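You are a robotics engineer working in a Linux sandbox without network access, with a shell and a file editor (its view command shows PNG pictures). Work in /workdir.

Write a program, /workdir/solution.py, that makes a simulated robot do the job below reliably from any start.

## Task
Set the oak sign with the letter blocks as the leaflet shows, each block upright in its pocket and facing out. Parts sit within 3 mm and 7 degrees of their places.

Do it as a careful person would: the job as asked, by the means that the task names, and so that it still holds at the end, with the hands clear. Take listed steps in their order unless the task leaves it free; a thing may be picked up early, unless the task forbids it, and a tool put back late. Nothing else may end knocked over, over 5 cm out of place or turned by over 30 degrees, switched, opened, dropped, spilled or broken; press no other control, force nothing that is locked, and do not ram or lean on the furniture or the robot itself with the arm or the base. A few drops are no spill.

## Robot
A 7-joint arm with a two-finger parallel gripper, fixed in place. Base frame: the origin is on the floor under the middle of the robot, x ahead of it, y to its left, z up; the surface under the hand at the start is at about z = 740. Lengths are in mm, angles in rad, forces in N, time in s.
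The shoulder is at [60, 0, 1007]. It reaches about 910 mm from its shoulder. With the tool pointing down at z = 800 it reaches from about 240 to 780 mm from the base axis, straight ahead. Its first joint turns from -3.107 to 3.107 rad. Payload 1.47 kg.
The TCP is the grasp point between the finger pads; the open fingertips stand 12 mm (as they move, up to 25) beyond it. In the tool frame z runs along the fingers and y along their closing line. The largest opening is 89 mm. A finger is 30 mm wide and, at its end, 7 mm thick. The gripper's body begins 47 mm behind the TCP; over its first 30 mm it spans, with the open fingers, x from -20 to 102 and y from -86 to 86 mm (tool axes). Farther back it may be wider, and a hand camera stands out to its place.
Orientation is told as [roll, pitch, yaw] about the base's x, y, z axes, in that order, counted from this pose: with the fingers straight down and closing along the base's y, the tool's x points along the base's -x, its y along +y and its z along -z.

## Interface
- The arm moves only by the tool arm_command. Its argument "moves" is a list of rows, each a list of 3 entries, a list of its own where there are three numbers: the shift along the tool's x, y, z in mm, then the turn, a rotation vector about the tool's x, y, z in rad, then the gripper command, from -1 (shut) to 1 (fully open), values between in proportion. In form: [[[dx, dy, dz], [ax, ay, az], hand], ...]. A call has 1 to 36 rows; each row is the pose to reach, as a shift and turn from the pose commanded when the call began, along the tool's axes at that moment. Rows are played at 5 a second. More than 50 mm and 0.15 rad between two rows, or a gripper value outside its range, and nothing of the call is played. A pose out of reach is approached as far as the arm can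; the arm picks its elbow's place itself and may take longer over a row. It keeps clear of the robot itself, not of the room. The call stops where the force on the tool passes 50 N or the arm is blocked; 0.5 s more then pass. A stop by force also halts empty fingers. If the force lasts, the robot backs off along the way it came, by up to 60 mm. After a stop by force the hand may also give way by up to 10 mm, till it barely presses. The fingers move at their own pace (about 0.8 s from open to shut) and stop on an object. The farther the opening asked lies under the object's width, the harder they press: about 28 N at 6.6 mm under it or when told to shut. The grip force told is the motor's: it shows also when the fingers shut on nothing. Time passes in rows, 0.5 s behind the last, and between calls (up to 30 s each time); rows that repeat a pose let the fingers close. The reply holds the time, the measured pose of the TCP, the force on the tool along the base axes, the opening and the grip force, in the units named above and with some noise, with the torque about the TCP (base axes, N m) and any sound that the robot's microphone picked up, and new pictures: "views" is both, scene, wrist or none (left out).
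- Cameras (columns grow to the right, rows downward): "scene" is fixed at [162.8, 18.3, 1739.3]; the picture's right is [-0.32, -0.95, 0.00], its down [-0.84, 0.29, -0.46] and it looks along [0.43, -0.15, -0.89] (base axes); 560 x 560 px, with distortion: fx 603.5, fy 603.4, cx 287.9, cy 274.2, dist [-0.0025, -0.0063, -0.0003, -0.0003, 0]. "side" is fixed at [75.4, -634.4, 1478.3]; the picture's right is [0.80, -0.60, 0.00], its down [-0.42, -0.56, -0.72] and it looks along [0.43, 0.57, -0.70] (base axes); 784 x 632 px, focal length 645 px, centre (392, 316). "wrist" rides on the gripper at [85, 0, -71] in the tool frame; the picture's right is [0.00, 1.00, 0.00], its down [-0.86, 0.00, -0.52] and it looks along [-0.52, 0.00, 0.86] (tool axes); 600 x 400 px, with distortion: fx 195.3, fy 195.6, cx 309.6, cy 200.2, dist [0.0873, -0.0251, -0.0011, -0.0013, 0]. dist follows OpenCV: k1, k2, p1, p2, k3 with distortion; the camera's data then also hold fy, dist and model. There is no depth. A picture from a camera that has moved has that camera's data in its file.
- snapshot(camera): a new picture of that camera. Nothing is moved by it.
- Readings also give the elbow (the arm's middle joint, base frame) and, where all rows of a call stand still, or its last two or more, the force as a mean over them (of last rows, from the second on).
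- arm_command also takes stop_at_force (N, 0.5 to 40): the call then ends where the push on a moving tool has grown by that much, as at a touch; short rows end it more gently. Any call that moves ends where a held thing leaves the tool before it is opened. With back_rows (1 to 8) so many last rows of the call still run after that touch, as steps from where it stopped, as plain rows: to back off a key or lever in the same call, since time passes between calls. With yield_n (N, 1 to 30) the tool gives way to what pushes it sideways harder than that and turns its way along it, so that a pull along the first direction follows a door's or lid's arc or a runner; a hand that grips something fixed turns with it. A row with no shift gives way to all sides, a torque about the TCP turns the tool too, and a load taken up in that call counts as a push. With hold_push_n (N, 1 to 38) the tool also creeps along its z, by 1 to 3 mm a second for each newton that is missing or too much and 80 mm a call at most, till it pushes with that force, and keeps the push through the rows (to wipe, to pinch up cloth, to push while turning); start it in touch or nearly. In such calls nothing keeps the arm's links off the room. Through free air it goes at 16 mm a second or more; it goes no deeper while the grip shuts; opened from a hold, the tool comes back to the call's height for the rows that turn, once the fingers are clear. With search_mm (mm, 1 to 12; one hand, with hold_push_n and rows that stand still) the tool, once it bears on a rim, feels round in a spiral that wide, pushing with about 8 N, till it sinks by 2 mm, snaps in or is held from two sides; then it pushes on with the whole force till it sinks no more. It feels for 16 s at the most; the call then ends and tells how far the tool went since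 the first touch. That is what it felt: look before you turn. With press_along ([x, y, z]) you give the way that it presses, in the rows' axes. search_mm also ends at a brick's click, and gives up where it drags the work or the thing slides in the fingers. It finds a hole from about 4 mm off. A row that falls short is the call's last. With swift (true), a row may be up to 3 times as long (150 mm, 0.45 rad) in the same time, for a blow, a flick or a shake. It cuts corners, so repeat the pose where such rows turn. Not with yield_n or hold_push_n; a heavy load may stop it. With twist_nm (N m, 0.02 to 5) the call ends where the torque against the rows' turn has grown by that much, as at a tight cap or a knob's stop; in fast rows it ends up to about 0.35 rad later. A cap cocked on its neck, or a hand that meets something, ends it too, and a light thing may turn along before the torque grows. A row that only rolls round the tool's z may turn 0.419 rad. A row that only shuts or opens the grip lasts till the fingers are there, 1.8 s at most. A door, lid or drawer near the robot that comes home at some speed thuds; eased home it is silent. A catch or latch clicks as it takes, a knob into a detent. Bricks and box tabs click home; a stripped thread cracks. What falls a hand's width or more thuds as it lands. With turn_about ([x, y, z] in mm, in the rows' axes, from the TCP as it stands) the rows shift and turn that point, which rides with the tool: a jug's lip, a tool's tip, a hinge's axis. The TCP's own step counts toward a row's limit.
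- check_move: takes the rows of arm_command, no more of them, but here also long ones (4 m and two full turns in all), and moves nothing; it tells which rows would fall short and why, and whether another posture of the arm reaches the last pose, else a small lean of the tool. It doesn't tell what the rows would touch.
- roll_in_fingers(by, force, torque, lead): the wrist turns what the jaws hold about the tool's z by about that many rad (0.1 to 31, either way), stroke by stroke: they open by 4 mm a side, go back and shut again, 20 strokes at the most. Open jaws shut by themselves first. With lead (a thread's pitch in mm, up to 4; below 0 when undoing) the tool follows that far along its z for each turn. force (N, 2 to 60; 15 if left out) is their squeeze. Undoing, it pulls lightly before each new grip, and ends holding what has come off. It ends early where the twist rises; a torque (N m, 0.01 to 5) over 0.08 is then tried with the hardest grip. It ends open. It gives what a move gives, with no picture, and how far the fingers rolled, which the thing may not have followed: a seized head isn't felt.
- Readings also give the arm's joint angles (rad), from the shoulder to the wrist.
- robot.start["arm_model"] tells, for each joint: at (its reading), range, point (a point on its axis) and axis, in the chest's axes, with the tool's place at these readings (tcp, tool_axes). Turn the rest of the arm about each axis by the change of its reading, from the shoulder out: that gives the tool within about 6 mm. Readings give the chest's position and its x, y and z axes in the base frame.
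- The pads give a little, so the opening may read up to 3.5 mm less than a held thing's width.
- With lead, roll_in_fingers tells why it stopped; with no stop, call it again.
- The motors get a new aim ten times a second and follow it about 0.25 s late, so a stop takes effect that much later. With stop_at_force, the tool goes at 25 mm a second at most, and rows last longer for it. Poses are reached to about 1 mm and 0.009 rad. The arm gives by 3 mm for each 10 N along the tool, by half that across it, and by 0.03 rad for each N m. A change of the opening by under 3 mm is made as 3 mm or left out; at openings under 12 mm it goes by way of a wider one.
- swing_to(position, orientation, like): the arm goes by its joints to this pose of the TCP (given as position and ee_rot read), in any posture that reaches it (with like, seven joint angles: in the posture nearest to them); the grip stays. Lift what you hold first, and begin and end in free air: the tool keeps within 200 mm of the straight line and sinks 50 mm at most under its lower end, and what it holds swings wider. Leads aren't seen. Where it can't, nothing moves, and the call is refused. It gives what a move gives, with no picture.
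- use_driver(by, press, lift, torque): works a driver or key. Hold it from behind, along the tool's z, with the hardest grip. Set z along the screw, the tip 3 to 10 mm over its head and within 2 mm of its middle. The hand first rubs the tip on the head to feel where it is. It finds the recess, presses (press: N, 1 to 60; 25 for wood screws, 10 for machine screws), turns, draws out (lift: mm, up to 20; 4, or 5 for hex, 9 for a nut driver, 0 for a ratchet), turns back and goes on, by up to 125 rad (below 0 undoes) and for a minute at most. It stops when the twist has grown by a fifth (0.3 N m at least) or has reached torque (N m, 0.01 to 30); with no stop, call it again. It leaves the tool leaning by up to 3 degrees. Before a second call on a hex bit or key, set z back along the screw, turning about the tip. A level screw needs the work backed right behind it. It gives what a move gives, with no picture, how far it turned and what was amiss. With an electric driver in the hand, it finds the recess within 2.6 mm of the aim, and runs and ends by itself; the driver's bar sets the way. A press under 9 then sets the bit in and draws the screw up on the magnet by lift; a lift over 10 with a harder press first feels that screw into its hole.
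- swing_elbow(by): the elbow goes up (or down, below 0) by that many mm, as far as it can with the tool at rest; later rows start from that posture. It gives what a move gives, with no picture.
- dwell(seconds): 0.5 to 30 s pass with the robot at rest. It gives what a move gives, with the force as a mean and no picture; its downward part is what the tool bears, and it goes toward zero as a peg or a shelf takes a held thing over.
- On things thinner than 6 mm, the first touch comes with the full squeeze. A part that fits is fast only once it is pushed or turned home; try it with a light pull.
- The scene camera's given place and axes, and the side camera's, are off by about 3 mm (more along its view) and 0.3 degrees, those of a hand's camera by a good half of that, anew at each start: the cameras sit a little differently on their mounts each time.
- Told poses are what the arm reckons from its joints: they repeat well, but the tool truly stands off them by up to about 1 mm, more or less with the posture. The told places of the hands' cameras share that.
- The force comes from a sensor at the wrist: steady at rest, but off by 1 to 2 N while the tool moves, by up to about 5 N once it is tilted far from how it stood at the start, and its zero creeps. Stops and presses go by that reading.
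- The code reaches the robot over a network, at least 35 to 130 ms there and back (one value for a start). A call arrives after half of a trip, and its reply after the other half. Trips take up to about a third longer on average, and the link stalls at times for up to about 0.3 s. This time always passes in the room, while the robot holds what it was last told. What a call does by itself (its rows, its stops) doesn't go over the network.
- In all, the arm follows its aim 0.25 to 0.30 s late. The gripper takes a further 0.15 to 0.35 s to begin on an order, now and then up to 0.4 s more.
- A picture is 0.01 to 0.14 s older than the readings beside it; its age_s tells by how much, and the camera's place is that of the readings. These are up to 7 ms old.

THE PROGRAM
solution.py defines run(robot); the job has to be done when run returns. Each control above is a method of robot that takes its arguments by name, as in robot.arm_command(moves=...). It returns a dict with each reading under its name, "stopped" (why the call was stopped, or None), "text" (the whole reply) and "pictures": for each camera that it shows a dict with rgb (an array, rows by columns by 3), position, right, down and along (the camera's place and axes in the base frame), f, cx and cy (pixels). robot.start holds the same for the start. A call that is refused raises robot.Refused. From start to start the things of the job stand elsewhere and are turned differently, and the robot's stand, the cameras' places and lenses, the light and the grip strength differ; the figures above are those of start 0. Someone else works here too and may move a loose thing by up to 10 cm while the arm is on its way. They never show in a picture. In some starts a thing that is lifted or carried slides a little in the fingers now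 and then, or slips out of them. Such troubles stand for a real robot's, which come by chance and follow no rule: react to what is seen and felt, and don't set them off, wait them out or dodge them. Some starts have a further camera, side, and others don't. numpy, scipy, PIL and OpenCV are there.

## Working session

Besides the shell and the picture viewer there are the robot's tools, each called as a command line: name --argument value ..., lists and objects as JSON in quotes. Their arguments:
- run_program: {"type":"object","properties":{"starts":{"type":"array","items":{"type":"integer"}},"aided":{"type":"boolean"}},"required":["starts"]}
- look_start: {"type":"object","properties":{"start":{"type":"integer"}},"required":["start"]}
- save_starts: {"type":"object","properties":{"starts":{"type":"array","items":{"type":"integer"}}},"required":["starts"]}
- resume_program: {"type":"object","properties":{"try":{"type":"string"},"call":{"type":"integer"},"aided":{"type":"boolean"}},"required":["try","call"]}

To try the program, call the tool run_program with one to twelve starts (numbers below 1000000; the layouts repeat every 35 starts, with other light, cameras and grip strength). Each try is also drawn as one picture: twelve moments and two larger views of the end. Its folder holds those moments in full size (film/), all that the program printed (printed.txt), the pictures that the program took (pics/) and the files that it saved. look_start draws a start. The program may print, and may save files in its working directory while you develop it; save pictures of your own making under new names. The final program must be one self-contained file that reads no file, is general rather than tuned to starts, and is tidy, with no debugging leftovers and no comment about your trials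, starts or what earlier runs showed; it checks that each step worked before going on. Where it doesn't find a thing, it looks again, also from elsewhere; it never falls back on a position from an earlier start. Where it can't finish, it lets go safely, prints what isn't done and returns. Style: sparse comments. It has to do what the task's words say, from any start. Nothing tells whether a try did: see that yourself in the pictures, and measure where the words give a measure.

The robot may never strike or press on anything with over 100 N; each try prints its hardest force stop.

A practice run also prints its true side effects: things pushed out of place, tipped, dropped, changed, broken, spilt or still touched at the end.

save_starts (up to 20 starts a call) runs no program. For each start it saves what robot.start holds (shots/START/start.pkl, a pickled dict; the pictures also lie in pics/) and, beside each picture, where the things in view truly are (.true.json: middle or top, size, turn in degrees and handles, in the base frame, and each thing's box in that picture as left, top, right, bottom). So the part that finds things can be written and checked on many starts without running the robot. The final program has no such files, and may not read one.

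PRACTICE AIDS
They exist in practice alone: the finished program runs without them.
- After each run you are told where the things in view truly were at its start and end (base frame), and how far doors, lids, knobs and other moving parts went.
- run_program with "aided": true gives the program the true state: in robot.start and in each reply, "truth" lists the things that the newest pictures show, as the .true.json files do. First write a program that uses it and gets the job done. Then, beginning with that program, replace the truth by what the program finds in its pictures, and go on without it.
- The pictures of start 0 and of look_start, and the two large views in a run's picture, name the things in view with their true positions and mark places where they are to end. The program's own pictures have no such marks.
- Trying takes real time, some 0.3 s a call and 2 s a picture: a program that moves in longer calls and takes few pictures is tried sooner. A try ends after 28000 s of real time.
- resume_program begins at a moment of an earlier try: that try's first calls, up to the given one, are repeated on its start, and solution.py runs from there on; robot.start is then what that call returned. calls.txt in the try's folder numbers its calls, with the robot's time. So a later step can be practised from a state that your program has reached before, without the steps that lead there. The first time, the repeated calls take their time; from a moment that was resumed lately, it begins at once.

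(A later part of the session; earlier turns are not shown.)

```bash
cd /workdir && cat src/d_see.py src/e_find.py
```

```text
# ---------------------------------------------------------------- pictures

GAMMA = 2.2


class View:
    """A wrist picture, with the boxes of the hand that stand in it."""

    def __init__(self, picture, hand_boxes, mount):
        self.told = frame(picture['position'], np.array(picture['right']), np.array(picture['along']))
        self.pose = self.told @ mount
        self.hand = hand_boxes
        self.focal = np.array([picture['f'], picture.get('fy', picture['f'])])
        self.centre = np.array([picture['cx'], picture['cy']]) - 0.5
        self.distortion = picture.get('dist', np.zeros(5))
        linear = cv2.GaussianBlur(np.asarray(picture['rgb'], np.float32) ** GAMMA, (0, 0), 0.6)
        bright = linear.min(2) >= np.percentile(linear.min(2), 75)
        linear /= np.maximum(np.median(linear[bright], 0), 1)
        self.light = linear.mean(2)
        self.blueness = linear[..., 2] - linear[..., 0]
        self.light_or_oak = np.maximum(self.light, -0.5 * self.light - 8 * self.blueness)
        self.rgb = linear ** (1 / GAMMA)
        self.grey = self.rgb.mean(2)
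        self.oak = self.rgb[..., 0] - self.rgb[..., 2] > np.maximum(0.3 * self.grey + 0.02, 0.1)
        ground = cv2.morphologyEx(np.where(self.oak, 0.8, self.grey), cv2.MORPH_CLOSE, np.ones((91, 91), np.uint8))
        dark = ((self.grey < 0.55 * ground) & ~self.oak).astype(np.uint8)
        self.dark = cv2.morphologyEx(dark, cv2.MORPH_CLOSE, cv2.getStructuringElement(cv2.MORPH_ELLIPSE, (7, 7)))

    @property
    def eye(self):
        return self.pose[:3, 3]

    def project(self, points, pose=None):
        pose = self.pose if pose is None else pose
        q = (np.asarray(points) - pose[:3, 3]) @ pose[:3, :3]
        depth = np.maximum(q[..., 2], 1e-3)
        x, y = q[..., 0] / depth, q[..., 1] / depth
        k1, k2, p1, p2, k3 = self.distortion
        r2 = np.minimum(x * x + y * y, 3.5)
        gain = 1 + r2 * (k1 + r2 * (k2 + r2 * k3))
        x, y = np.clip(x, -3, 3), np.clip(y, -3, 3)
        u = x * gain + 2 * p1 * x * y + p2 * (r2 + 2 * x * x)
        v = y * gain + 2 * p2 * x * y + p1 * (r2 + 2 * y * y)
        return np.stack([u, v], -1) * self.focal + self.centre

    def sees(self, points, boxes=(), margin=2.0):
        pixels = self.project(points)
        seen = ((pixels > 4) & (pixels < np.array(self.grey.shape[::-1]) - 5)).all(-1)
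        seen[seen] = ~ray_hits(self.eye, points[seen], grown(self.hand, margin) + list(boxes))
        return seen

    def covered(self, boxes):
        """The pixels on which the boxes fall."""
        mask = np.zeros(self.grey.shape, np.uint8)
        for at, half in boxes:
            counts = np.ceil(half / 25).astype(int)
            for cell in np.ndindex(*counts):
                corners = apply(at, (2 * np.array(cell) + 1 + CORNERS) * half / counts - half)
                if ((corners - self.eye) @ self.pose[:3, 2] > 1).all():
                    cv2.fillConvexPoly(mask, cv2.convexHull(np.rint(self.project(corners)).astype(np.int32)), 1)
        return mask > 0

    def at(self, image, points):
        return sample(image, self.project(points))

    def sharpness(self, plane):
        """Pixels per mm on the x-z plane of a pose, in the worst direction; 0 from behind."""
        if (self.eye - plane[:3, 3]) @ plane[:3, 1] > 0:
            return 0.0
        pixels = self.project(apply(plane, [0 * X, X, Z]))
        return np.linalg.svd(pixels[1:] - pixels[0], compute_uv=False)[1]


def sample(image, pixels):
    return ndimage.map_coordinates(np.asarray(image, np.float32), np.moveaxis(pixels[..., ::-1], -1, 0), order=1)


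def raster(plane, half, step):
    """Points on the x-z plane of a pose, laid out like a picture of it."""
    x, z = np.meshgrid(np.arange(-half[0], half[0] + 1e-3, step), np.arange(half[1], -half[1] - 1e-3, -step))
    return apply(plane, np.stack([x, 0 * x, z], -1))


# ---------------------------------------------------------------- fitting shapes to edges
# An edge sample is three rows: its point, the way the edge runs, and the way the picture's value rises.

def edge(pose, middle, axis, half, rising, spacing):
    n = max(2, int(2 * half / spacing))
    points = middle + np.outer(np.linspace(2 - half, half - 2, n), axis)
    rotation = pose[:3, :3]
    return np.stack(np.broadcast_arrays(apply(pose, points), rotation @ axis, rotation @ rising), 1)


def silhouette(box, eye, spacing):
    """A box's outline, save that of faces seen at a grazing angle, which mirror the ground."""
    at, half = box
    local, axes = apply(inv(at), eye), np.eye(3)
    found = [np.zeros((0, 3, 3))]
    for (i, j, k), a, b in itertools.product(((0, 1, 2), (1, 2, 0), (2, 0, 1)), (-1, 1), (-1, 1)):
        out = a * axes[i] + b * axes[j]
        sight = unit(local - out * half)
        if min(a * sight[i], b * sight[j]) < 0.02 and max(a * sight[i], b * sight[j]) > 0.25:
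            found.append(edge(at, out * half, axes[k], half[k], out, spacing / np.hypot(sight[i], sight[j])))
    return np.concatenate(found)


def border(pose, half, axes, spacing):
    return np.concatenate([edge(pose, side * half[i] * axes[i], axes[1 - i], half[1 - i], side * axes[i], spacing)
                           for i in (0, 1) for side in (-1, 1)])


def block_edges(solid, dark):
    """A block's outline, save where it is hidden or has something dark behind it."""
    def edges(view, pose):
        e = silhouette((pose, BLOCK - ROUNDING), view.eye, 2.3)
        dark_behind = ray_depth(view.eye, e[:, 0], grown(dark, 3) + grown(view.hand, 1.5)) < ray_depth(view.eye, e[:, 0], solid)
        return [(e[view.sees(e[:, 0], solid) & ~dark_behind], view.light_or_oak, 0.09, True)]
    return edges


def sign_edges(beside, riding):
    """The pockets' rims and the oak's outline, save where boxes beside the sign or riding on it hide them."""
    def edges(view, pose):
        others = grown(beside + placed(pose, riding), 2.5)
        oak = grown(placed(pose, OAK), -0.5)
        rims = np.concatenate([border(pose @ pocket, POCKET_HALF, (X, Y), 4.0) for pocket in POCKETS])
        outer = np.concatenate([silhouette(box, view.eye, 6.0) for box in placed(pose, OAK)])
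        free = view.sees(outer[:, 0], others) & ~ray_hits(view.eye, outer[:, 0], oak, True)
        return [(rims[view.sees(rims[:, 0], others + oak)], view.light, 0.006, False),
                (outer[free], view.blueness, 0.008, False)]
    return edges


def leaflet_edges(view, pose):
    e = np.concatenate([border(pose @ at, half, (X, Z), 12.0) for at, half in TILES])
    return [(e[view.sees(e[:, 0])], view.light, 0.03, False)]


def find_edges(view, samples, image, least_slope, from_black, reach):
    """The steepest rise within reach pixels across each sample: its pixel, normal and whether there is one.

    A rise from black is picked by its ratio, which passes over shadows, and white print is left out.
    """
    points, runs, rises = samples.transpose(1, 0, 2)
    pixels = view.project(points)
    normals = unit((view.project(points + 0.1 * runs) - pixels)[:, ::-1] * [1, -1])
    normals *= np.sign(((view.project(points + 0.1 * rises) - pixels) * normals).sum(1))[:, None]
    steps = np.arange(-reach - 2, reach + 2.1, 0.5)
    profile = sample(image, pixels[:, None] + steps[:, None] * normals[:, None])
    if from_black:
        profile = np.minimum.accumulate(profile[:, ::-1], 1)[:, ::-1]
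    slope, rating = (2 * ndimage.gaussian_filter1d(values, 1.4, axis=1, order=1, mode='nearest')
                     for values in (profile, np.log(profile + 0.05) if from_black else profile))
    rows, best = np.arange(len(points)), rating[:, 3:-4].argmax(1) + 3
    found = (rating[rows, best] > least_slope) & (rating[rows, best] >= np.maximum(rating[rows, best - 1], rating[rows, best + 1]))
    peak = best + slope[rows[:, None], best[:, None] + np.arange(3)].argmax(1)
    before, top, after = (slope[rows, peak + k] for k in (-1, 0, 1))
    offset = steps[peak] + 0.25 * np.clip((after - before) / np.maximum(2 * top - before - after, 1e-6), -1.5, 1.5)
    return pixels + offset[:, None] * normals, normals, found


ON_TABLE = (15, 15, 0.7, 0, 0, 0.5)
ANY_WAY = (15, 15, 15, 0.5, 0.5, 0.5)
SIGN_PLAY = (2, 2, 0.7, 0, 0, 0.01)
MOUNT_PLAY = (2, 2, 2, 0.004, 0.004, 0.004)


class Fit:
    """Moves a shape, and if asked the camera on its mount, until its edges lie on those in the views.

    play holds the expected errors along and about the given axes (else the base's).
    support is the share of the visible edge samples that the pictures bear out.
    """

    def __init__(self, views, pose, edges, play, reaches, axes=None, mount=None, tolerance=1.0):
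        pivot = shift(*pose[:3, 3])
        if axes is not None:
            pivot[:3, :3] = axes[:3, :3]
        rest = inv(pivot) @ pose
        scale = np.r_[play, MOUNT_PLAY if mount is not None else ()]

        def state(x):
            x = x * scale
            return pivot @ nudge(x[:6]) @ rest, None if mount is None else mount @ nudge(x[6:])

        def misses(x):
            at, camera = state(x)
            return np.concatenate([np.zeros(0)] + [
                ((view.project(apply(at, points), None if camera is None else view.told @ camera) - pixels) * normals).sum(1)
                for view, points, pixels, normals in matches])

        x = np.zeros(len(scale))
        self.pose, self.mount = state(x)
        for reach in reaches:
            matches, self.samples = [], 0
            for view in views:
                for samples, *search in edges(view, self.pose):
                    if len(samples):
                        pixels, normals, ok = find_edges(view, samples, *search, reach)
                        matches.append((view, apply(inv(self.pose), samples[ok, 0]), pixels[ok], normals[ok]))
                        self.samples += len(samples)
            miss = misses(x)
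            jac = np.column_stack([(misses(x + 1e-3 * e) - miss) * 1e3 for e in np.eye(len(x))])
            step = np.zeros(len(x))
            for _ in range(8):
                weighted = jac.T / (1 + ((miss + jac @ step) / (0.25 * reach)) ** 2)
                step = -np.linalg.solve(weighted @ jac + np.eye(len(x)), weighted @ miss + x)
            x = x + step
            self.pose, self.mount = state(x)
            if mount is not None:
                for view in views:
                    view.pose = view.told @ self.mount
        self.misses = misses(x)
        self.support = (np.abs(self.misses) < tolerance).sum() / max(self.samples, 1)


# ---------------------------------------------------------------- finding things

Find = namedtuple('Find', 'rating pose')

CELL = 5.0
GROUND = np.stack(np.meshgrid(np.arange(-100, 1100, CELL), np.arange(-1000, 1000, CELL), 0.0, indexing='ij'), -1)[:, :, 0]
RESTING = [np.eye(4), turn(Y * np.pi / 2), turn(X * np.pi / 2)]  # on its foot, on a side, flat
FLIPS = [np.eye(4), turn(Y * np.pi), turn(Z * np.pi), turn(X * np.pi)]


def rating_of(find):
    return find.rating


def half_height(pose):
    return np.abs(pose[2, :3]) @ BLOCK


def oak_map(views, z):
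    """At one height: near 1 where all views see oak, -1 where one sees something else."""
    points = GROUND + z * Z
    yes, no = np.zeros((2,) + points.shape[:2], np.float32)
    for view in views:
        seen, oak = view.at(~view.covered(view.hand), points) > 0.9, view.at(view.oak, points) > 0.3
        yes += seen & oak
        no += seen & ~oak & (view.at(view.dark, points) < 0.1)
    return np.clip((yes - 2 * no) / (yes + no + 0.5), -1, 1)


def match_footprint(layers, z):
    """The upright pose at which rectangles (x, y, half x, half y, weight) best agree with their maps."""
    r = np.arange(-42, 43) * CELL
    offsets = np.stack(np.meshgrid(r, r, 0.0, indexing='ij'), -1)[:, :, 0]
    best, best_pose = -np.inf, None
    for yaw in np.radians(np.arange(0, 360, 4)):
        local = apply(turn(-Z * yaw), offsets)
        score = 0
        for image, rectangles in layers:
            kernel = sum(weight * (np.abs(local[..., 0] - x) < hx) * (np.abs(local[..., 1] - y) < hy)
                         for x, y, hx, hy, weight in rectangles)
            score = score + cv2.filter2D(image, -1, kernel.astype(np.float32), borderType=cv2.BORDER_CONSTANT)
        cell = np.unravel_index(score.argmax(), score.shape)
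        if score[cell] > best:
            best, best_pose = score[cell], shift(*GROUND[cell] + z * Z) @ turn(Z * yaw)
    return best_pose


def best_pose(fits, least_support):
    good = [fit for fit in fits if fit.support > least_support and fit.samples > 100]
    return max(good, key=lambda fit: fit.support).pose if good else None


def find_sign(views, table, riding):
    rough = match_footprint([(oak_map(views, table + 18) + 1, [(0, 0, 130, 52, 2), (0, 0, 150, 72, -1)]),
                             (oak_map(views, table + 70) + 1, [(0, 35, 130, 17, 2), (0, 35, 150, 37, -1)])], table)
    fits = [Fit(views, rough @ flip, sign_edges([], riding), (15, 15, 2, 0, 0, 0.2), (8, 5, 3, 2, 2), tolerance=1.3)
            for flip in FLIPS[::2]]
    return best_pose(fits, 0.6)


def find_leaflet(views, sign):
    """Tries each oak-coloured stripe of the right length as a bar of the leaflet."""
    fits = []
    for view, (bar, half) in itertools.product(views, BARS):
        oak = view.oak & ~view.covered(grown(placed(sign, OAK), 8))
        labels, count = ndimage.label(view.at(oak, GROUND + (sign[2, 3] + bar[2, 3]) * Z) > 0.5, np.ones((3, 3)))
        for label in range(1, count + 1):
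            points = GROUND[labels == label]
            along = np.linalg.svd(points - points.mean(0), full_matrices=False)[2][0]
            along *= np.sign(np.cross(along, points.mean(0))[2])
            extent = (points - points.mean(0)) @ along
            if abs(np.ptp(extent) - 2 * half[0]) < 35:
                middle = points.mean(0) + along * (extent.max() + extent.min()) / 2 + sign[2, 3] * Z
                fits.append(Fit(views, frame(middle, along, Z) @ shift(y=-bar[1, 3]), leaflet_edges,
                                (15, 15, 3, 0, 0, 0.2), (8, 5, 3, 2), tolerance=1.5))
    return best_pose(fits, 0.55)


def convex(cells):
    outline = cv2.convexHull(cv2.findNonZero(cells.astype(np.uint8)))
    return cv2.fillConvexPoly(np.zeros(cells.shape, np.uint8), outline, 1) > 0


def find_table(views, sign, leaflet):
    """The ground cells of the table top: the plain stretch that has the colour seen round the sign."""
    points = GROUND + sign[2, 3] * Z
    colours = np.full((len(views),) + points.shape, np.nan, np.float32)
    for colour, view in zip(colours, views):
        seen = view.at(~view.covered(grown(view.hand + placed(leaflet, LEAFLET), 4)), points) > 0.9
        colour[seen] = np.stack([view.at(view.rgb[..., i], points[seen]) for i in range(3)], -1)
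        colour[view.at(ndimage.binary_dilation(view.oak | (view.dark > 0), iterations=3), points) > 0] = np.nan
    grey = colours.mean(-1)
    tint = colours / np.maximum(grey[..., None], 0.01)
    beside_sign = box_distance(points, placed(sign, PLATE)) < 70
    usual = np.nanmedian(tint[:, beside_sign].reshape(-1, 3), 0)
    slope = np.hypot(*np.gradient(grey, axis=(1, 2)))
    like = (np.abs(tint - usual).max(-1) < 0.03) & (grey > 0.5) & (slope < 0.02 * grey)
    bare = like.sum(0) > 0.6 * np.isfinite(slope).sum(0)
    labels = ndimage.label(ndimage.binary_fill_holes(ndimage.binary_opening(bare, iterations=2)))[0]
    return convex(np.isin(labels, labels[beside_sign & (labels > 0)]) | beside_sign)


def find_wall(table_cells, leaflet):
    """A pose on the table's edge behind the leaflet, with y pointing off the table."""
    points = np.r_[GROUND[table_cells], apply(leaflet, [[-210, 95, 0], [210, 95, 0]])]
    poses = [leaflet @ turn(Z * angle) for angle in np.linspace(-0.6, 0.6, 121)]
    depths = [apply(inv(pose), points)[:, 1].max() for pose in poses]
    return poses[np.argmin(depths)] @ shift(y=min(depths + [200]) - CELL)


def dark_space(views, cells, table, solid, dark):
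    """Points that are dark in every view of them, and that no known thing accounts for."""
    points = (GROUND[cells][:, None] + np.outer(table + np.arange(6, 160, CELL), Z)).reshape(-1, 3)
    votes = np.zeros(len(points))
    for view in views:
        hidden = view.covered(grown(view.hand, 2))
        light = ~ndimage.binary_dilation(view.dark) & ~hidden
        new = (view.dark > 0) & ~hidden & ~view.covered(grown(dark, 3))
        value = view.at(new.astype(np.float32) - light, points)
        ruled_out = value < -0.5
        doubt = ruled_out & (view.at(view.covered(solid), points) > 0)
        ruled_out[doubt] = ~ray_hits(view.eye, points[doubt], solid)
        points, votes = points[~ruled_out], (votes + (value > 0.5))[~ruled_out]
    points = points[votes >= 2]
    points = points[box_distance(points, solid + dark) > 2]
    votes = sum(view.sees(points, solid) & (view.at(view.dark, points) > 0.5) for view in views)
    return points[votes >= 2]


def darkness(views, pose, solid):
    """The dark share of the views just inside a block's outline."""
    shares = [[0.0]]
    for view in views:
        points = silhouette((pose, BLOCK - 2.5), view.eye, 6.0)[:, 0]
        shares.append(view.at(view.dark, points[view.sees(points, solid)]))
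    return np.concatenate(shares).mean()


def oak_showing(views, pose, oak, others):
    """The share of a seated block's top at which the views show the oak behind it instead."""
    top, shows = raster(pose @ shift(z=BLOCK[2]) @ turn(X * np.pi / 2), (12, 4), 4).reshape(-1, 3), [[0.0]]
    for view in views:
        oak_behind = ray_depth(view.eye, top, grown(oak, -2)) < ray_depth(view.eye, top, grown(others, 2))
        shows.append(view.at(view.oak, top[oak_behind & view.sees(top, grown(oak, 2))]))
    return np.concatenate(shows).mean()


def contrast(views, pose, solid):
    """How much darker the views are just inside a block's outline than just outside it."""
    rises = [np.zeros(20)]
    for view in views:
        points, _, out = silhouette((pose, BLOCK), view.eye, 6.0).transpose(1, 0, 2)
        seen = view.sees(points, solid)
        inside, outside = (view.at(view.light_or_oak, (points + margin * out)[seen]) + 0.05 for margin in (-3, 3))
        rises.append(np.clip(np.log(outside / inside), -1, 1))
    return np.concatenate(rises).mean()


def fit_block(views, centre, table, solid, dark):
    """The rating and pose of the best fit of a block near a point: on the table, or else resting on other things."""
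    solid, dark = ([box for box in boxes if box_distance(centre, [box]) < 200] for boxes in (solid, dark))
    views = sorted((v for v in views if v.sees(centre + 8 * CORNERS, solid).sum() > 1),
                   key=lambda v: np.linalg.norm(v.eye - centre))[:6]
    things, floor = solid + dark, span((-2e3, 2e3), (-2e3, 2e3), (0, table))

    def best_of(guesses, play, count):
        guesses = sorted(guesses, key=lambda pose: -contrast(views, pose, solid))[:count]
        fits = [Fit(views, pose, block_edges(solid, dark), play, (7, 4, 3, 2, 2), tolerance=1.3) for pose in guesses]
        return max([Find(fit.support * darkness(views, fit.pose, solid) * min(fit.samples / 70, 1), fit.pose)
                    for fit in fits if clearance([fit.pose], BODY, [floor])[0] > -4] + [Find(0.0, None)], key=rating_of)

    def resting(rest):
        return [shift(*centre[:2], table + half_height(rest)) @ turn(Z * yaw) @ rest for yaw in np.arange(6) * np.pi / 6]

    best = best_of(resting(RESTING[0]), ON_TABLE, 2)
    if best.rating < 0.8:
        best = max([best] + [best_of(resting(rest), ON_TABLE, 4) for rest in RESTING], key=rating_of)
    if best.rating < 0.75 and box_distance(centre, things) < 35:
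        random = np.random.default_rng(0)
        poses = np.array([turn(Z * random.uniform(0, np.pi)) @ turn(X * roll * random.uniform(0, np.pi)) @ rest
                          for rest in RESTING + [turn(Z * np.pi / 2)] for roll in (0, 1, 1) for _ in range(300)])
        poses[:, :3, 3] = centre + random.normal(0, 5, (len(poses), 3))
        touching = poses[np.abs(clearance(poses, BODY, things)) < 4]
        askew = best_of(random.permutation(touching)[:400], ANY_WAY, 25)
        if askew.rating > max(best.rating + 0.1, 0.5) and clearance([askew.pose], BODY, things)[0] < 5:
            best = askew
    return best


def find_blocks(views, cells, table, solid, dark):
    """Ratings and poses, best first, of the blocks that stand over some ground cells besides the known things."""
    points, found = dark_space(views, cells, table, solid, dark), []
    for _ in range(30):
        if len(points) < 25:
            break
        tree = cKDTree(points)
        crowd = tree.query_ball_point(points, 22, return_length=True)
        if crowd.max() < 25:
            break
        centre = points[tree.query_ball_point(points[crowd.argmax()], 27)].mean(0)
        others = [(pose, BLOCK) for _, pose in found]
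        rating, pose = fit_block(views, centre, table, solid + others, dark + others)
        if (rating > 0.5 and np.linalg.norm(GROUND[cells][:, :2] - pose[:2, 3], axis=1).min() < 8
                and clearance([pose], BODY, dark + others)[0] > -3):
            found.append(Find(rating, pose))
            points = points[box_distance(points, [(pose, BLOCK)]) > 4]
            known = grown(others + [(pose, BLOCK)], 3)
            points = points[sum(view.sees(points, solid) & ~ray_hits(view.eye, points, known, True) for view in views) >= 1]
            points = points[np.linalg.norm(points - centre, axis=1) > 8]
        else:
            points = points[np.linalg.norm(points - centre, axis=1) > 27]
    return sorted(found, key=rating_of, reverse=True)


# ---------------------------------------------------------------- reading glyphs

def read_tiles(view, leaflet):
    """The glyph of each leaflet tile, at several sizes that it may have on a block."""
    glyphs = []
    for at, half in TILES:
        sizes = []
        for scale in (1.65, 1.8, 1.95, 2.1):
            local = raster(np.eye(4), (16 * scale, 32 * scale), 0.5 * scale)
            ink = view.at(view.grey, apply(leaflet @ at, local))
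            inside = (np.abs(local[..., 0]) < half[0] - 4) & (np.abs(local[..., 2]) < half[1] - 5)
            sizes.append(cv2.GaussianBlur(np.maximum(ink - np.percentile(ink[inside], 25), 0) * inside, (0, 0), 1.5))
        glyphs.append(sizes)
    return glyphs


def face_of(pose):
    return pose @ shift(y=-BLOCK[1])


def read_face(view, pose, glyphs):
    """How well a block's front matches each glyph, upright and upside down; None if it is blank."""
    patch = cv2.GaussianBlur(view.at(view.grey, raster(face_of(pose), (13.5, 19.5), 0.5)), (0, 0), 1.2)
    inner = patch[4:-4, 4:-4]
    ground = np.percentile(inner, 30)
    if inner.max() < 1.5 * ground + 0.04:
        return None
    top = int(2 * (32 - 19.5 + GLYPH_RISE))
    return np.array([[max(cv2.matchTemplate(size[top - 6:top + 85], seen, cv2.TM_CCOEFF_NORMED).max() for size in sizes)
                      for sizes in glyphs] for seen in (patch, patch[::-1, ::-1].copy())])
```

```bash
cd /workdir && cat src/z_dev.py; cat lg.py; cat t14.py; cat t20.py; cat t21.py; cat chk.py; cat mk.sh; cat ed.py
```

```text
# ================================================================ DEV ONLY
import pickle as _pk, time as _time, traceback as _tb, sys as _sys
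_LOG = []; _TXT = open('log.txt', 'w'); _J = []; _truth = {}


def P(*a):
    j = _J[0] if _J else None
    s = ' '.join(np.array2string(x, precision=2, suppress_small=True, max_line_width=200) if isinstance(x, np.ndarray) else ('%.2f' % x if isinstance(x, (float, np.floating)) else str(x)) for x in a)
    _TXT.write('%4.0f c%d %s\n' % (j.arm.reading['t'] if j else 0, _Spy.n, s)); _TXT.flush()


def _pp(pose):
    return '(%.1f %.1f %.1f y%.1f z%.2f)' % (*pose[:3, 3], np.degrees(heading(pose)), pose[2, 2])


def _err(pose, name='block'):
    c = [t for t in _truth.get('now', []) if name in t['name']]
    if not c:
        return ''
    t = min(c, key=lambda t: np.linalg.norm(t['centre'] - pose[:3, 3]))
    return 'ERR %s %.0f t%s' % ((pose[:3, 3] - t['centre']).round(1), (np.degrees(heading(pose)) - t['yaw'] + 180) % 360 - 180, t['tilt'])


class _Spy:
    n = 0

    def __init__(self, robot):
        self._r = robot; self.start = robot.start; self.Refused = robot.Refused

    def __getattr__(self, name):
        def call(**k):
            _Spy.n += 1
            if _Spy.n > 1000: raise RuntimeError('too many calls')
            try:
                r = getattr(self._r, name)(**k)
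            except self._r.Refused as e:
                P('REFUSED', name, str(e)[:200]); raise
            if r.get('truth'):
                old = _truth.get('now', [])
                if len(old) == len(r['truth']) and not (_J and _J[0].held) and not _truth.get('held'):
                    for a, b in zip(old, r['truth']):
                        if np.linalg.norm(np.subtract(a['centre'], b['centre'])) > 5: P('MOVED', a['name'], a['centre'], b['centre'], b['yaw'] - a['yaw'])
                _truth['held'] = bool(_J and _J[0].held)
                _truth['now'] = r['truth']
            if r.get('stopped'):
                P('  stopped', r['stopped'][:50], np.array(r['position']), np.array(r['ft_force']))
            if name == 'snapshot':
                _truth['pic'] = r['pictures'][k['camera']]
            elif 'position' in r:
                for l in r['text'].split('\n'):
                    if any(w in l for w in ('sound', 'thud', 'click', 'short', 'search', 'felt', 'left the')):
                        P('  text', l[:250])
            return r
        return call


def _wrap(cls, name, before=None, after=None):
    f = getattr(cls, name)

    def g(*a, **k):
        if before: before(*a, **k)
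        r = f(*a, **k)
        if after: after(r, *a, **k)
        return r
    setattr(cls, name, g)


def _snap(v, j):
    w = j.world
    pic = dict(_truth['pic']); pic['rgb'] = cv2.imencode('.png', np.asarray(pic['rgb']))[1]
    v.index = len(_LOG)
    _LOG.append(dict(tag=_sys._getframe(2).f_code.co_name, pic=pic, hand=v.hand, mount=j.mount, tool=j.arm.pose, aim=j.arm.aim, opening=j.arm.opening, sign=w.sign, leaflet=w.leaflet, wall=w.wall,
                     table=w.table, blocks=[(b.pose, b.pocket, b is j.held) for b in w.blocks], grasp=j.held and tuple(j.grasp), truth=_truth.get('now'), call=_Spy.n, joints=j.arm.joints))


def _fit(r, f, views, pose, edges, play, reaches, **k):
    who = _sys._getframe(2).f_code.co_name
    if who not in ('<listcomp>', 'best_of', 'find_leaflet') and (who != 'confirm' or len(views) == 1 or f.support < 0.75):
        P('  fit', who, [getattr(v, 'index', -1) for v in views][-3:], 'sup', f.support, f.samples, step_between(pose, f.pose) * [1, 1, 1, 57.3, 57.3, 57.3], _err(f.pose, 'block' if 'block' in edges.__qualname__ else 'oak'))


_wrap(Job, '__init__', after=lambda r, j, robot: _J.append(j))
_wrap(Job, 'look', after=_snap)
_wrap(Fit, '__init__', after=_fit)
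_wrap(Job, 'calibrate', after=lambda r, j, v: P('mount', step_between(np.eye(4), j.mount) * [1, 1, 1, 57.3, 57.3, 57.3], _pp(j.world.sign)))
_wrap(Job, 'locate_blocks', after=lambda r, j, *a, **k: P('blocks', len(j.world.blocks)))
_wrap(Job, 'read', after=lambda r, j, b: P('read', b.examined, _pp(b.pose), '' if b.matches is None else '3,40EMUFFIN'[b.matches.argmax()] + ' %.2f %.2f %.2f' % tuple(np.sort(b.matches)[::-1][:3])))
_wrap(Job, 'pick', before=lambda j, b, g: P('PICK', '?' if b.matches is None else '3,40EMUFFIN'[b.matches.argmax()], _pp(b.pose), 'w', g.width, g.opening, 'cost', g.cost, 'tilt', np.degrees(np.arccos(min(1, -(b.pose @ g.tool)[2, 2]))), g.tool[:3, 3]))
_wrap(Job, 'park', before=lambda j, g: P('PARK', _pp(g)))
_wrap(Job, 'set_in', before=lambda j, p: P('SET', p), after=lambda r, j, p: P('  set done', j.held is None))
_wrap(Job, 'release', before=lambda j, g: P('  release at', _pp(j.arm.pose @ inv(j.grasp.tool)), _err(j.arm.pose @ inv(j.grasp.tool)), np.array(j.arm.reading['ft_force'])))
_wrap(Surprise, '__init__', before=lambda e, m: P('SURPRISE', m))
_wrap(Arm, 'play', after=lambda r, a, poses, **k: 'hold_push_n' in k and P('  SEARCH' if 'search_mm' in k else '  PRESS', step_between(poses[0], a.pose) * [1, 1, 1, 57.3, 57.3, 57.3]))
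_wrap(Arm, 'set_opening', after=lambda r, a, o: o == 0 and P('  closed', a.opening))
_DROPS = ()
_si = Job.set_in; _n = [0]


def _drop(j, pocket):
    _n[0] += 1
    if _n[0] in _DROPS:
        rng = np.random.default_rng(int(abs(j.world.sign[0, 3])) + _n[0] + 1000 * _SEED)
        for _ in range(30):
            w = j.world
            tool = w.sign @ shift(rng.uniform(-130, 130), rng.uniform(-55, 55), w.over_pocket(0)[2, 3] - w.table) @ turn(Z * rng.normal(0, .7)) @ j.grasp.tool
            if w.room([tool], hand(50), w.obstacles(j.held), 5)[0][0] > 0: break
        j.travel(tool); j.arm.set_opening(45); j.arm.play([j.arm.aim] * 5); j.look()
        P('DROP', _pp(inv(w.sign) @ tool @ inv(j.grasp.tool)), *['%s y%d t%d' % (apply(inv(w.sign), t['centre']).round(), t['yaw'] - np.degrees(heading(w.sign)), t['tilt']) for t in _truth['now'] if 'block' in t['name'] and min(np.linalg.norm(b.pose[:3, 3] - t['centre']) for b in w.blocks) > 4])
        j.check('left the tool')
    return _si(j, pocket)


Job.set_in = _drop
_fb = find_blocks


def find_blocks(*a):
    r = _fb(*a); P('found', *['%.2f' % x + ('' if x > .8 and p[2, 2] > .99 and p[2, 3] < 767 else _pp(p) + _err(p)) for x, p in r]); return r


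_run = run


def run(robot):
    t = _time.process_time()
    try:
        _run(_Spy(robot))
    except Exception:
        P(_tb.format_exc()); print(_tb.format_exc()[-100:])
    P('END cpu', _time.process_time() - t)
    _pk.dump(dict(log=_LOG, glyphs=_J[0].glyphs), open('log.pkl', 'wb'))
from k import *
import pickle,glob
from tl import sheet
def rd(n,s=None):
    d=glob.glob('/workdir/runs/%03d_start%s'%(n,'*' if s is None else s))[0]
    return pickle.load(open(d+'/log.pkl','rb'))['log']
def pic(e):
    p=dict(e['pic']); p['rgb']=cv2.imdecode(p['rgb'],1); return p
def vw(e,mount=None): return View(pic(e),e['hand'],e['mount'] if mount is None else mount)
def T(t): return shift(*t['centre'])@turn(Z*np.radians(t['yaw']))
def draw(im,v,box,c,z=1,o=(0,0)):
    at,h=box
    for a in CORNERS:
        for i in range(3):
            if a[i]<0:
                b=a.copy(); b[i]=1
                u=(v.project(apply(at,np.linspace(a,b,6)*h))-o+0.5)*z-0.5
                cv2.polylines(im,[np.rint(u*16).astype(np.int32)],False,c,1,cv2.LINE_AA,4)
def crop(e,v,p,r=50,z=4,boxes=()):
    u=np.rint(v.project(p)).astype(int)-r
    im=cv2.resize(cv2.getRectSubPix(pic(e)['rgb'],(2*r+1,2*r+1),tuple(map(float,u+r))),None,fx=z,fy=z,interpolation=cv2.INTER_CUBIC)
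    for b in boxes: draw(im,v,b,(0,255,0),z,u)
    return im
def gam(im,g=0.6): return (255*(im/255.)**g).astype(np.uint8)
def wd(e):
    w=World(None); w.sign,w.leaflet,w.wall,w.table=e['sign'],e['leaflet'],e['wall'],e['table']
    for p,k,h in e['blocks']:
        b=Block(p); b.pocket=k; b.held=h; w.blocks.append(b)
    return w
np.set_printoptions(precision=2,suppress=True,linewidth=200)
def showfit(e,v,pose,edges,reach,r=50,z=5):
    im=gam(crop(e,v,pose[:3,3],r,z)); u=np.rint(v.project(pose[:3,3])).astype(int)-r
    for s,*q in edges(v,pose):
        if len(s):
            px,n,ok=find_edges(v,s,*q,reach)
            for a,b,o in zip(v.project(s[:,0]),px,ok):
                a,b=[tuple(np.rint((p-u+.5)*z-.5).astype(int).tolist()) for p in (a,b)]
                cv2.circle(im,a,2,(0,255,0),-1)
                if o: cv2.line(im,a,b,(255,0,0),1); cv2.circle(im,b,2,(255,0,0),-1)
    return im
from lg import *
import sys,time,k
from tl import load
class R: 
    Refused=KeyError
def job(s):
    r=R(); r.start=load(s%35)[0]; return Job(r)
if __name__=='__main__':
  n=int(sys.argv[1]); ims=[]
  for s in map(int,sys.argv[2:]):
    L=rd(n,s); j=job(s)
    st=[i for i,e in enumerate(L) if e['tag'] in('sweep','<listcomp>') and (i==0 or L[i-1]['tag'] not in('sweep','<listcomp>'))]
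    for i in st[:4]:
        m=i
        while m<len(L) and L[m]['tag']==L[i]['tag'] and m<i+7: m+=1
        e=L[i] if i else L[12]
        views=[vw(x,e['mount']) for x in L[i:m]]
        j.world=w=wd(e); w.chain=j.arm.chain
        tb=[t for t in L[m-1]['truth'] if 'block' in t['name']]
        ts=[t for t in L[m-1]['truth'] if 'oak' in t['name']][0]; sg=shift(z=-37)@T(ts)
        w.blocks=[]
        for p in range(11):
            if min(np.linalg.norm(t['centre']-(sg@seat(p))[:3,3]) for t in tb)<4:
                b=Block(w.sign@seat(p)); b.pocket=p; w.blocks.append(b)
        ns=len(w.blocks); t0=time.time()
        if not j.locate_furniture(views): print(s,i,len(views),'NO FURNITURE'); continue
        w.blocks=[b for b in w.blocks if j.confirm(b,views)]
        f=find_blocks(views,w.reachable_cells(),w.table,w.solid(),w.dark())
        out=[]
        for r,p in f:
            d=min(np.linalg.norm(t['centre']-p[:3,3]) for t in tb)
            out.append('%.2f'%r+('' if d<3 else '(%d %d %d d%d)'%(*p[:3,3],d)))
        print(s,i,len(views),'seated',ns,len(w.blocks),'of',len(tb),'found',len(f),*out,'%.0fs'%(time.time()-t0),flush=True)
        if i==st[1]:
            im=np.dstack([w.table_cells*120,w.reachable_cells()*120,0*w.table_cells]).astype(np.uint8)
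            for t in tb: cv2.circle(im,(int((t['centre'][1]+1000)/5),int((t['centre'][0]+100)/5)),3,(255,255,255),-1)
            cv2.circle(im,(200,20),3,(0,0,255),-1); ims.append(im[::-1,::-1])
  sheet(ims,3,'v/t%s.png'%sys.argv[2])
from lg import *
CASES=[(5,512,(-24,7,43)),(6,171,(56,4,37)),(12,412,(108,-4,43)),(13,350,(-22,-3,35)),(13,749,(72,2,37)),(10,656,(-76,36,133)),(5,190,(108,-4,43)),(10,418,(-84,-38,40)),(13,183,(-93,36,99)),(15,405,(-4,42,99))]
def case(k):
    s,c,p=CASES[k]; L=rd(12,s); L=[e for e in L if e['call']>c+1]
    m=[i for i,e in enumerate(L) if e['tag']=='pick']+[len(L)]
    return L[:min(m[0],33)],apply(L[0]['sign'],p)
if __name__=='__main__':
    ims=[]
    for k_ in range(5):
        L,p=case(k_)
        print([e['tag'][:2] for e in L])
        for e in [L[2]]+[e for e in L if e['tag']=='look_from'][-4:]:
            ims.append(gam(crop(e,vw(e),p,45,3),0.5))
    sheet(ims,5)
from t20 import *
import sys,time
ims=[]; out={}
for k_ in map(int,sys.argv[1:]):
    LL,p=case(k_)
    for m in (7,11):
        L=LL[:m]; 
        if L[-1]['tag']=='pick' or len(L)<m: continue
        w=wd(L[-1]); views=[vw(e) for e in L]; t0=time.time()
        w.blocks=[b for b in w.blocks if np.linalg.norm(b.pose[:3,3]-p)>10]
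        cells=box_distance(GROUND+745*Z,placed(w.sign,PLATE))<40
        f=find_blocks(views,cells,w.table,w.solid(),w.dark())
        print(k_,m,[(round(float(r),2),(q[:3,3]-p).round().tolist(),q[2,:3].round(2).tolist()) for r,q in f],'%.0fs'%(time.time()-t0),flush=True)
    e=L[-1]; ims.append(gam(crop(e,views[-1],p,60,3,[(q,BLOCK) for r,q in f])))
    if f: pickle.dump((e,min([q for r,q in f],key=lambda q:np.linalg.norm(q[:3,3]-p))),open('/tmp/case%d.pkl'%k_,'wb'))
sheet(ims,5,'v/t%s.png'%sys.argv[1])
import sys,glob,re
n=int(sys.argv[1])
for d in sorted(glob.glob('/workdir/runs/%03d_start*'%n),key=lambda d:int(d.split('start')[1].split('_')[0])):
    t=re.sub(' +',' ',open(d+'/log.txt').read()); open(d+'/log.txt','w').write(t); L=t.split('\n')
    c=lambda w:sum(w in l for l in L)
    print('==',d.split('_',1)[1],'pick',c('PICK'),'park',c('PARK'),'search',c('SEARCH'),'press',c('PRESS'),[l for l in L if 'END' in l])
    for l in L:
        if re.search('SURPRISE|REFUSED|Error|MOVED|DROP|short',l) or ('found' in l and '(' in l): print('   ',re.sub(r"( [01]\.\d\d)+ ", " ", l)[:230])
cd /workdir; cat src/[a-h]_*.py > k.py; cat src/[a-h]_*.py src/z_dev.py > solution.py; python -m pyflakes k.py 2>/dev/null; python -c "import k"
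def sub(f,a,b,n=1):
    p='/workdir/src/'+[x for x in __import__('os').listdir('/workdir/src') if x.startswith(f+'_')][0]
    s=open(p).read(); assert s.count(a)>=1,('missing',a); assert n==0 or s.count(a)==n,('many',a); open(p,'w').write(s.replace(a,b))
def between(f,a,z,b):
    p='/workdir/src/'+[x for x in __import__('os').listdir('/workdir/src') if x.startswith(f+'_')][0]
    s=open(p).read(); i=s.index(a); j=s.index(z,i+1) if z else len(s); open(p,'w').write(s[:i]+b+s[j:])
```

```bash
cd /workdir && sh mk.sh && grep -vE "fit (confirm|set_in|measure_hold)|stopped|closed|release" runs/012_start5/log.txt | cut -c1-170 | sed -n 1,140p
```

```text
  18 c16   fit find_sign [4, 5, 6] sup 0.69 2496 [1.6  2.57 1.58 0.   0.   0.6 ] ERR [  3.8  -2.1 -35.4] 1 t0
  18 c16   fit find_sign [4, 5, 6] sup 0.36 2589 [-5.68 -2.4  -3.77  0.    0.    0.19] ERR [  4.3  -6.2 -40.8] -180 t0
  47 c36   fit calibrate [8, 9, 10] sup 0.89 3630 [-2.13 -3.83 -1.73  0.    0.   -0.15] ERR [ -0.3  -0.7 -37.1] 0 t0
  47 c36   fit calibrate [0] sup 0.92 405 [-0.77  0.63 -0.48  0.    0.   -0.02] ERR [  0.1   0.1 -37.6] 0 t0
  47 c36   fit calibrate [1] sup 0.92 386 [ 0.47 -0.02  0.22  0.    0.    0.03] ERR [ -0.3  -1.2 -36.9] 0 t0
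  47 c36   fit calibrate [2] sup 0.92 380 [-0.9   0.22 -1.04  0.    0.   -0.  ] ERR [ -0.3   0.2 -38.2] 0 t0
  47 c36   fit calibrate [3] sup 0.79 240 [-0.03  0.28 -0.08  0.    0.   -0.11] ERR [ -0.1  -0.7 -37.2] 0 t0
  47 c36   fit calibrate [4] sup 1.00 300 [ 0.    0.3  -0.2   0.    0.    0.09] ERR [ -0.   -0.7 -37.3] 1 t0
  47 c36   fit calibrate [5] sup 0.85 424 [ 1.47  0.16  0.01  0.    0.   -0.05] ERR [  0.1  -2.2 -37.1] 0 t0
  47 c36   fit calibrate [6] sup 0.96 356 [ 0.38 -0.11 -0.17  0.    0.   -0.01] ERR [ -0.4  -1.1 -37.3] 0 t0
  47 c36   fit calibrate [7] sup 1.00 279 [-0.04 -0.17 -0.07  0.    0.    0.04] ERR [ -0.5  -0.7 -37.2] 0 t0
  47 c36   fit calibrate [8] sup 0.96 305 [0.22 0.05 0.03 0.   0.   0.01] ERR [ -0.3  -1.  -37.1] 0 t0
  47 c36   fit calibrate [9] sup 0.96 331 [-0.31 -0.14 -0.38  0.    0.   -0.07] ERR [ -0.5  -0.5 -37.5] 0 t0
  47 c36   fit calibrate [10] sup 1.00 257 [-0.24  0.13 -0.33  0.    0.   -0.01] ERR [ -0.3  -0.5 -37.5] 0 t0
  47 c36 mount [-0.65  1.93  2.81 -0.07 -0.21  0.11] (618.7 40.3 739.9 y-79.6 z1.00)
  54 c41   fit read_leaflet [11] sup 0.97 208 [-0.64 -3.78 -1.2   0.    0.    0.06] ERR [213.7 111.9 -36.5] -10 t0
  54 c41 found 0.98 0.97 0.97 0.95 0.95 0.92 0.92 0.90 0.90 0.88 0.88
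  54 c41 blocks 11
  76 c46 read False (653.0 297.5 763.4 y122.1 z1.00) 
  89 c52 read True (653.3 297.9 763.3 y122.3 z1.00) F 0.99 0.98 0.78
  96 c57 read False (562.0 242.8 763.7 y20.0 z1.00) 
 111 c63 read True (561.5 243.3 763.0 y20.2 z1.00) 3 0.99 0.67 0.63
 121 c69 read False (483.2 277.1 763.2 y-85.6 z1.00) 
 134 c75 read True (482.9 276.7 763.3 y-85.9 z1.00) 4 0.99 0.68 0.64
 142 c80 read False (465.8 113.3 763.3 y24.4 z1.00) 
 154 c86 read True (465.2 113.9 763.3 y24.6 z1.00) U 0.98 0.90 0.75
 163 c92 read True (397.0 39.8 763.3 y147.0 z1.00) F 0.99 0.99 0.77
 171 c97 read True (469.3 -101.8 762.9 y-98.3 z1.00) M 0.99 0.87 0.69
 176 c102 read True (455.7 -304.4 762.8 y-126.1 z1.00) 0 0.99 0.90 0.78
 197 c110 read False (557.2 -325.9 763.3 y86.5 z1.00) 
 209 c116 read True (558.0 -326.3 763.1 y86.9 z1.00) N 0.99 0.89 0.75
 221 c122 read False (680.4 -220.3 763.4 y106.3 z1.00) 
 234 c128 read True (680.7 -220.4 763.5 y106.4 z1.00) E 0.96 0.82 0.76
 246 c134 read False (755.4 -175.7 763.7 y145.4 z1.00) 
 258 c140 read True (755.8 -175.5 763.4 y145.2 z1.00) , 0.98 0.66 0.41
 269 c146 read False (501.1 487.5 763.4 y177.4 z1.00) 
 284 c153 read True (501.3 488.5 763.2 y177.2 z1.00) I 1.00 0.65 0.61
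 284 c153 PICK 3 (561.5 243.3 763.0 y20.2 z1.00) w 18.00 32.00 cost 0.27 tilt 0.00 [-0.  0. 21.]
 300 c163 SET 0
 317 c173   set done True
 317 c173 PICK , (755.8 -175.5 763.4 y145.2 z1.00) w 18.00 32.00 cost 0.36 tilt 10.00 [ 1.22  0.   20.89]
 344 c190 DROP (108.9 -4.2 114.0 y5.6 z1.00) [108.  -4.  43.] y6 t0
 344 c190 SURPRISE a block slipped out of the fingers
 387 c225   fit find_sign [42, 43, 44] sup 0.91 2305 [-0.6  -1.26 -0.03  0.    0.    0.46] ERR [ -0.4  -0.6 -37.2] 0 t0
 387 c225   fit find_sign [42, 43, 44] sup 0.32 2332 [-4.41  0.45 -7.94  0.    0.    0.9 ] ERR [  1.3  -5.4 -45.1] -179 t0
 387 c225 found 0.80(632.8 -66.9 783.4 y-73.5 z-1.00)ERR [-1.2  0.1  0.4] -0 t0
 387 c225 blocks 11
 387 c225 read True (632.8 -66.9 783.4 y-73.5 z-1.00) 
 387 c225 PICK 4 (483.1 276.5 763.1 y-86.0 z1.00) w 18.00 32.00 cost 0.27 tilt 0.00 [ 0.  0. 21.]
 419 c234 SET 2
 435 c244   set done True
 435 c244 PICK 0 (455.5 -304.2 762.5 y-126.2 z1.00) w 18.00 32.00 cost 0.27 tilt 0.00 [ 0.  0. 21.]
 448 c253 SET 3
 464 c263   set done True
 464 c263 PICK E (680.1 -220.1 763.3 y106.4 z1.00) w 18.00 32.00 cost 0.27 tilt 0.00 [ 0.  0. 21.]
 481 c273 PARK (445.0 -260.0 762.9 y56.0 z1.00)
 485 c275 SURPRISE a block slipped out of the fingers
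 526 c310   fit find_sign [59, 60, 61] sup 0.90 1911 [-0.51 -1.28 -0.08  0.    0.    0.45] ERR [ -0.3  -0.7 -37.2] 0 t0
 526 c310   fit find_sign [59, 60, 61] sup 0.33 1849 [-4.58  0.51 -9.59  0.    0.    0.7 ] ERR [  1.3  -5.6 -46.7] -179 t0
 526 c310 found 0.95
 526 c310 blocks 11
 556 c316 read False (564.6 -254.5 762.9 y78.6 z1.00) 
 567 c322 read True (564.5 -254.7 763.3 y78.4 z1.00) E 0.97 0.81 0.77
 567 c322 PICK E (564.5 -254.7 763.3 y78.4 z1.00) w 18.00 32.00 cost 0.27 tilt 0.00 [ 0.  0. 21.]
 580 c331 PARK (460.0 -235.0 762.9 y59.6 z1.00)
 593 c340 PICK E (460.2 -235.6 763.1 y59.4 z1.00) w 18.00 32.00 cost 0.27 tilt 0.00 [-0.  0. 21.]
 603 c349 PARK (460.0 -235.0 762.9 y59.6 z1.00)
 613 c358 PICK E (460.3 -235.5 763.2 y59.4 z1.00) w 18.00 32.00 cost 0.27 tilt 0.00 [ 0.  0. 21.]
 623 c367 PARK (460.0 -235.0 762.9 y59.6 z1.00)
 633 c376 PICK E (460.1 -235.8 763.2 y59.4 z1.00) w 18.00 32.00 cost 0.27 tilt 0.00 [ 0. -0. 21.]
 643 c385 PARK (460.0 -235.0 762.9 y59.6 z1.00)
 653 c394 PICK E (460.4 -235.4 763.2 y59.4 z1.00) w 18.00 32.00 cost 0.27 tilt 0.00 [ 0.  0. 21.]
 663 c403 PARK (460.0 -235.0 762.9 y59.6 z1.00)
 673 c412 PICK E (460.2 -235.5 763.1 y59.4 z1.00) w 18.00 32.00 cost 0.27 tilt 0.00 [ 0.  0. 21.]
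 683 c421 PARK (460.0 -235.0 762.9 y59.6 z1.00)
 693 c430 PICK ? (632.7 -66.9 783.8 y-73.8 z-1.00) w 34.00 48.00 cost 1.08 tilt 0.75 [  0.     0.87 -20.75]
 708 c439 PARK (480.0 255.0 762.9 y-13.7 z-1.00)
 736 c454 read True (479.8 255.1 763.1 y-13.7 z1.00) , 0.98 0.63 0.39
 736 c454 PICK , (479.8 255.1 763.1 y-13.7 z1.00) w 18.00 32.00 cost 0.27 tilt 0.00 [-0. -0. 21.]
 762 c466 SET 1
 780 c476   set done True
 780 c476 PICK M (469.3 -102.0 763.2 y-98.6 z1.00) w 18.00 32.00 cost 0.27 tilt 0.00 [ 0.  0. 21.]
 791 c485 SET 5
 810 c493   SEARCH [-0.2  -3.41  8.39 -2.29  0.   -0.17]
 812 c496   set done True
 812 c496 PICK U (465.9 113.7 762.9 y24.7 z1.00) w 18.00 32.00 cost 0.27 tilt 0.00 [ 0. -0. 21.]
 834 c510   text heard: thud
 837 c512 DROP (-22.9 6.8 149.0 y1.2 z1.00) [-24.   7.  43.] y0 t0
 837 c512 SURPRISE a block slipped out of the fingers
 883 c548   fit find_sign [108, 109, 110] sup 0.91 1576 [-0.66 -1.92  0.01  0.    0.    0.79] ERR [ -0.   -0.7 -37.1] -0 t0
 883 c548   fit find_sign [108, 109, 110] sup 0.34 1493 [-3.78  0.71 -6.25  0.    0.    1.56] ERR [  2.   -4.9 -43.4] -179 t0
 883 c548 found
 883 c548 blocks 10
 920 c569 found
 920 c569 blocks 10
1015 c640   fit find_sign [126, 127, 128] sup 0.87 2512 [-0.56 -1.75  0.28  0.    0.    0.73] ERR [  0.2  -0.8 -36.9] -0 t0
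1015 c640   fit find_sign [126, 127, 128] sup 0.31 2094 [-0.19  1.5   3.62  0.    0.    0.55] ERR [  0.6  -1.4 -33.5] 180 t0
1015 c640 found
1015 c640 blocks 10
1067 c661 found
1067 c661 blocks 10
1067 c661 PICK F (397.9 39.9 762.6 y146.9 z1.00) w 18.00 32.00 cost 0.27 tilt 0.00 [ 0. -0. 21.]
1092 c670 SET 7
1112 c681   set done True
1112 c681 PICK F (652.8 297.0 763.0 y122.4 z1.00) w 18.00 32.00 cost 0.27 tilt 0.00 [-0.  0. 21.]
1125 c690 SET 8
1148 c701   set done True
1148 c701 PICK I (501.3 487.7 762.7 y176.8 z1.00) w 18.00 32.00 cost 0.27 tilt 0.00 [ 0.  0. 21.]
1161 c710 SET 9
1196 c719   SEARCH [-0.   -0.59  8.6   0.17 -0.69 -1.37]
1200 c722   set done True
1200 c722 PICK N (557.3 -325.9 763.2 y86.2 z1.00) w 18.00 32.00 cost 0.27 tilt 0.00 [-0.  0. 21.]
1217 c732 SET 10
1238 c741   SEARCH [ 0.15 -0.88  9.1   0.11 -0.23  0.11]
1241 c744   set done True
1287 c780   fit find_sign [153, 154, 155] sup 0.87 770 [0.53 3.15 0.22 0.   0.   0.71] ERR [  0.2   0.  -36.9] -0 t0
1287 c780   fit find_sign [153, 154, 155] sup 0.46 784 [-2.05 -4.06  1.4   0.    0.    0.37] ERR [  1.4  -1.3 -35.7] 179 t0
1287 c780 found
1287 c780 blocks 10
1322 c800 found
1322 c800 blocks 10
1421 c871   fit find_sign [171, 172, 173] sup 0.83 1166 [-0.32 -1.86  0.95  0.    0.    0.61] ERR [  0.1  -0.  -36.2] -0 t0
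1421 c871   fit find_sign [171, 172, 173] sup 0.45 1140 [-0.4   1.7   3.38  0.    0.    0.4 ] ERR [  0.4  -0.7 -33.8] 179 t0
1421 c871 found
1421 c871 blocks 10
1478 c892 found
1478 c892 blocks 10
1478 c892 END cpu 211.71
```

```bash
cd /workdir && (OMP_NUM_THREADS=1 timeout 550 python t14.py 11 11 20 28 34 > /tmp/a.txt 2>&1 &  OMP_NUM_THREADS=1 timeout 550 python t14.py 11 33 31 14 4 > /tmp/b.txt 2>&1; wait); cat /tmp/a.txt /tmp/b.txt
```

```text
11 0 7 seated 0 0 of 11 found 11 0.98 0.98 0.97 0.97 0.97 0.97 0.96 0.95 0.92 0.90 0.89 10s
11 57 7 seated 6 6 of 11 found 5 0.98 0.98 0.97 0.96 0.96 14s
11 83 7 seated 9 9 of 11 found 2 0.98 0.61(330 67 761 d7) 12s
11 94 7 NO FURNITURE
20 0 7 seated 0 0 of 11 found 11 0.99 0.98 0.98 0.98 0.98 0.98 0.98 0.97 0.97 0.96 0.96 20s
20 32 7 seated 0 0 of 11 found 11 0.98 0.98 0.98 0.98 0.98 0.98 0.97 0.97 0.97 0.96 0.96 17s
20 45 7 seated 1 1 of 11 found 10 0.99 0.98 0.98 0.98 0.98 0.97 0.97 0.97 0.97 0.96 13s
20 69 7 seated 3 3 of 11 found 8 0.98 0.98 0.98 0.97 0.96 0.96 0.94 0.83 15s
28 0 7 seated 0 0 of 11 found 11 0.99 0.98 0.98 0.97 0.97 0.96 0.96 0.95 0.94 0.93 0.89 11s
28 78 7 seated 11 11 of 11 found 0 10s
34 0 7 seated 0 0 of 11 found 11 0.99 0.98 0.98 0.98 0.98 0.96 0.96 0.95 0.95 0.95 0.94 18s
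34 47 7 seated 4 4 of 11 found 7 0.98 0.98 0.98 0.97 0.97 0.96 0.96 17s
34 87 7 seated 11 11 of 11 found 0 13s
33 0 7 seated 0 0 of 11 found 11 0.99 0.98 0.98 0.98 0.98 0.98 0.98 0.98 0.98 0.96 0.94 11s
33 52 7 seated 4 4 of 11 found 7 0.99 0.99 0.98 0.98 0.98 0.98 0.98 12s
33 62 7 seated 4 4 of 11 found 7 0.99 0.99 0.98 0.98 0.98 0.98 0.95 9s
33 72 7 seated 4 4 of 11 found 7 0.99 0.99 0.98 0.98 0.98 0.98 0.97 8s
31 0 7 seated 0 0 of 11 found 11 0.99 0.99 0.98 0.98 0.98 0.98 0.98 0.98 0.97 0.97 0.96 10s
31 50 7 seated 4 4 of 11 found 7 0.99 0.98 0.98 0.97 0.97 0.97 0.93 12s
31 94 7 seated 9 9 of 11 found 2 0.98 0.98 10s
31 111 7 seated 11 11 of 11 found 0 10s
14 0 7 seated 0 0 of 11 found 11 0.98 0.98 0.98 0.98 0.98 0.96 0.96 0.96 0.96 0.96 0.95 14s
14 34 7 seated 0 0 of 11 found 11 0.98 0.98 0.98 0.97 0.97 0.97 0.96 0.96 0.96 0.95 0.95 14s
14 64 7 seated 3 3 of 11 found 8 0.98 0.98 0.98 0.97 0.96 0.95 0.95 0.95 17s
14 109 7 seated 11 11 of 11 found 0 9s
4 0 7 seated 0 0 of 11 found 12 0.99 0.99 0.98 0.98 0.98 0.98 0.97 0.96 0.95 0.93 0.93 0.63(875 -193 771 d222) 13s
4 77 7 seated 11 11 of 11 found 1 0.58(844 -194 797 d286) 11s
```

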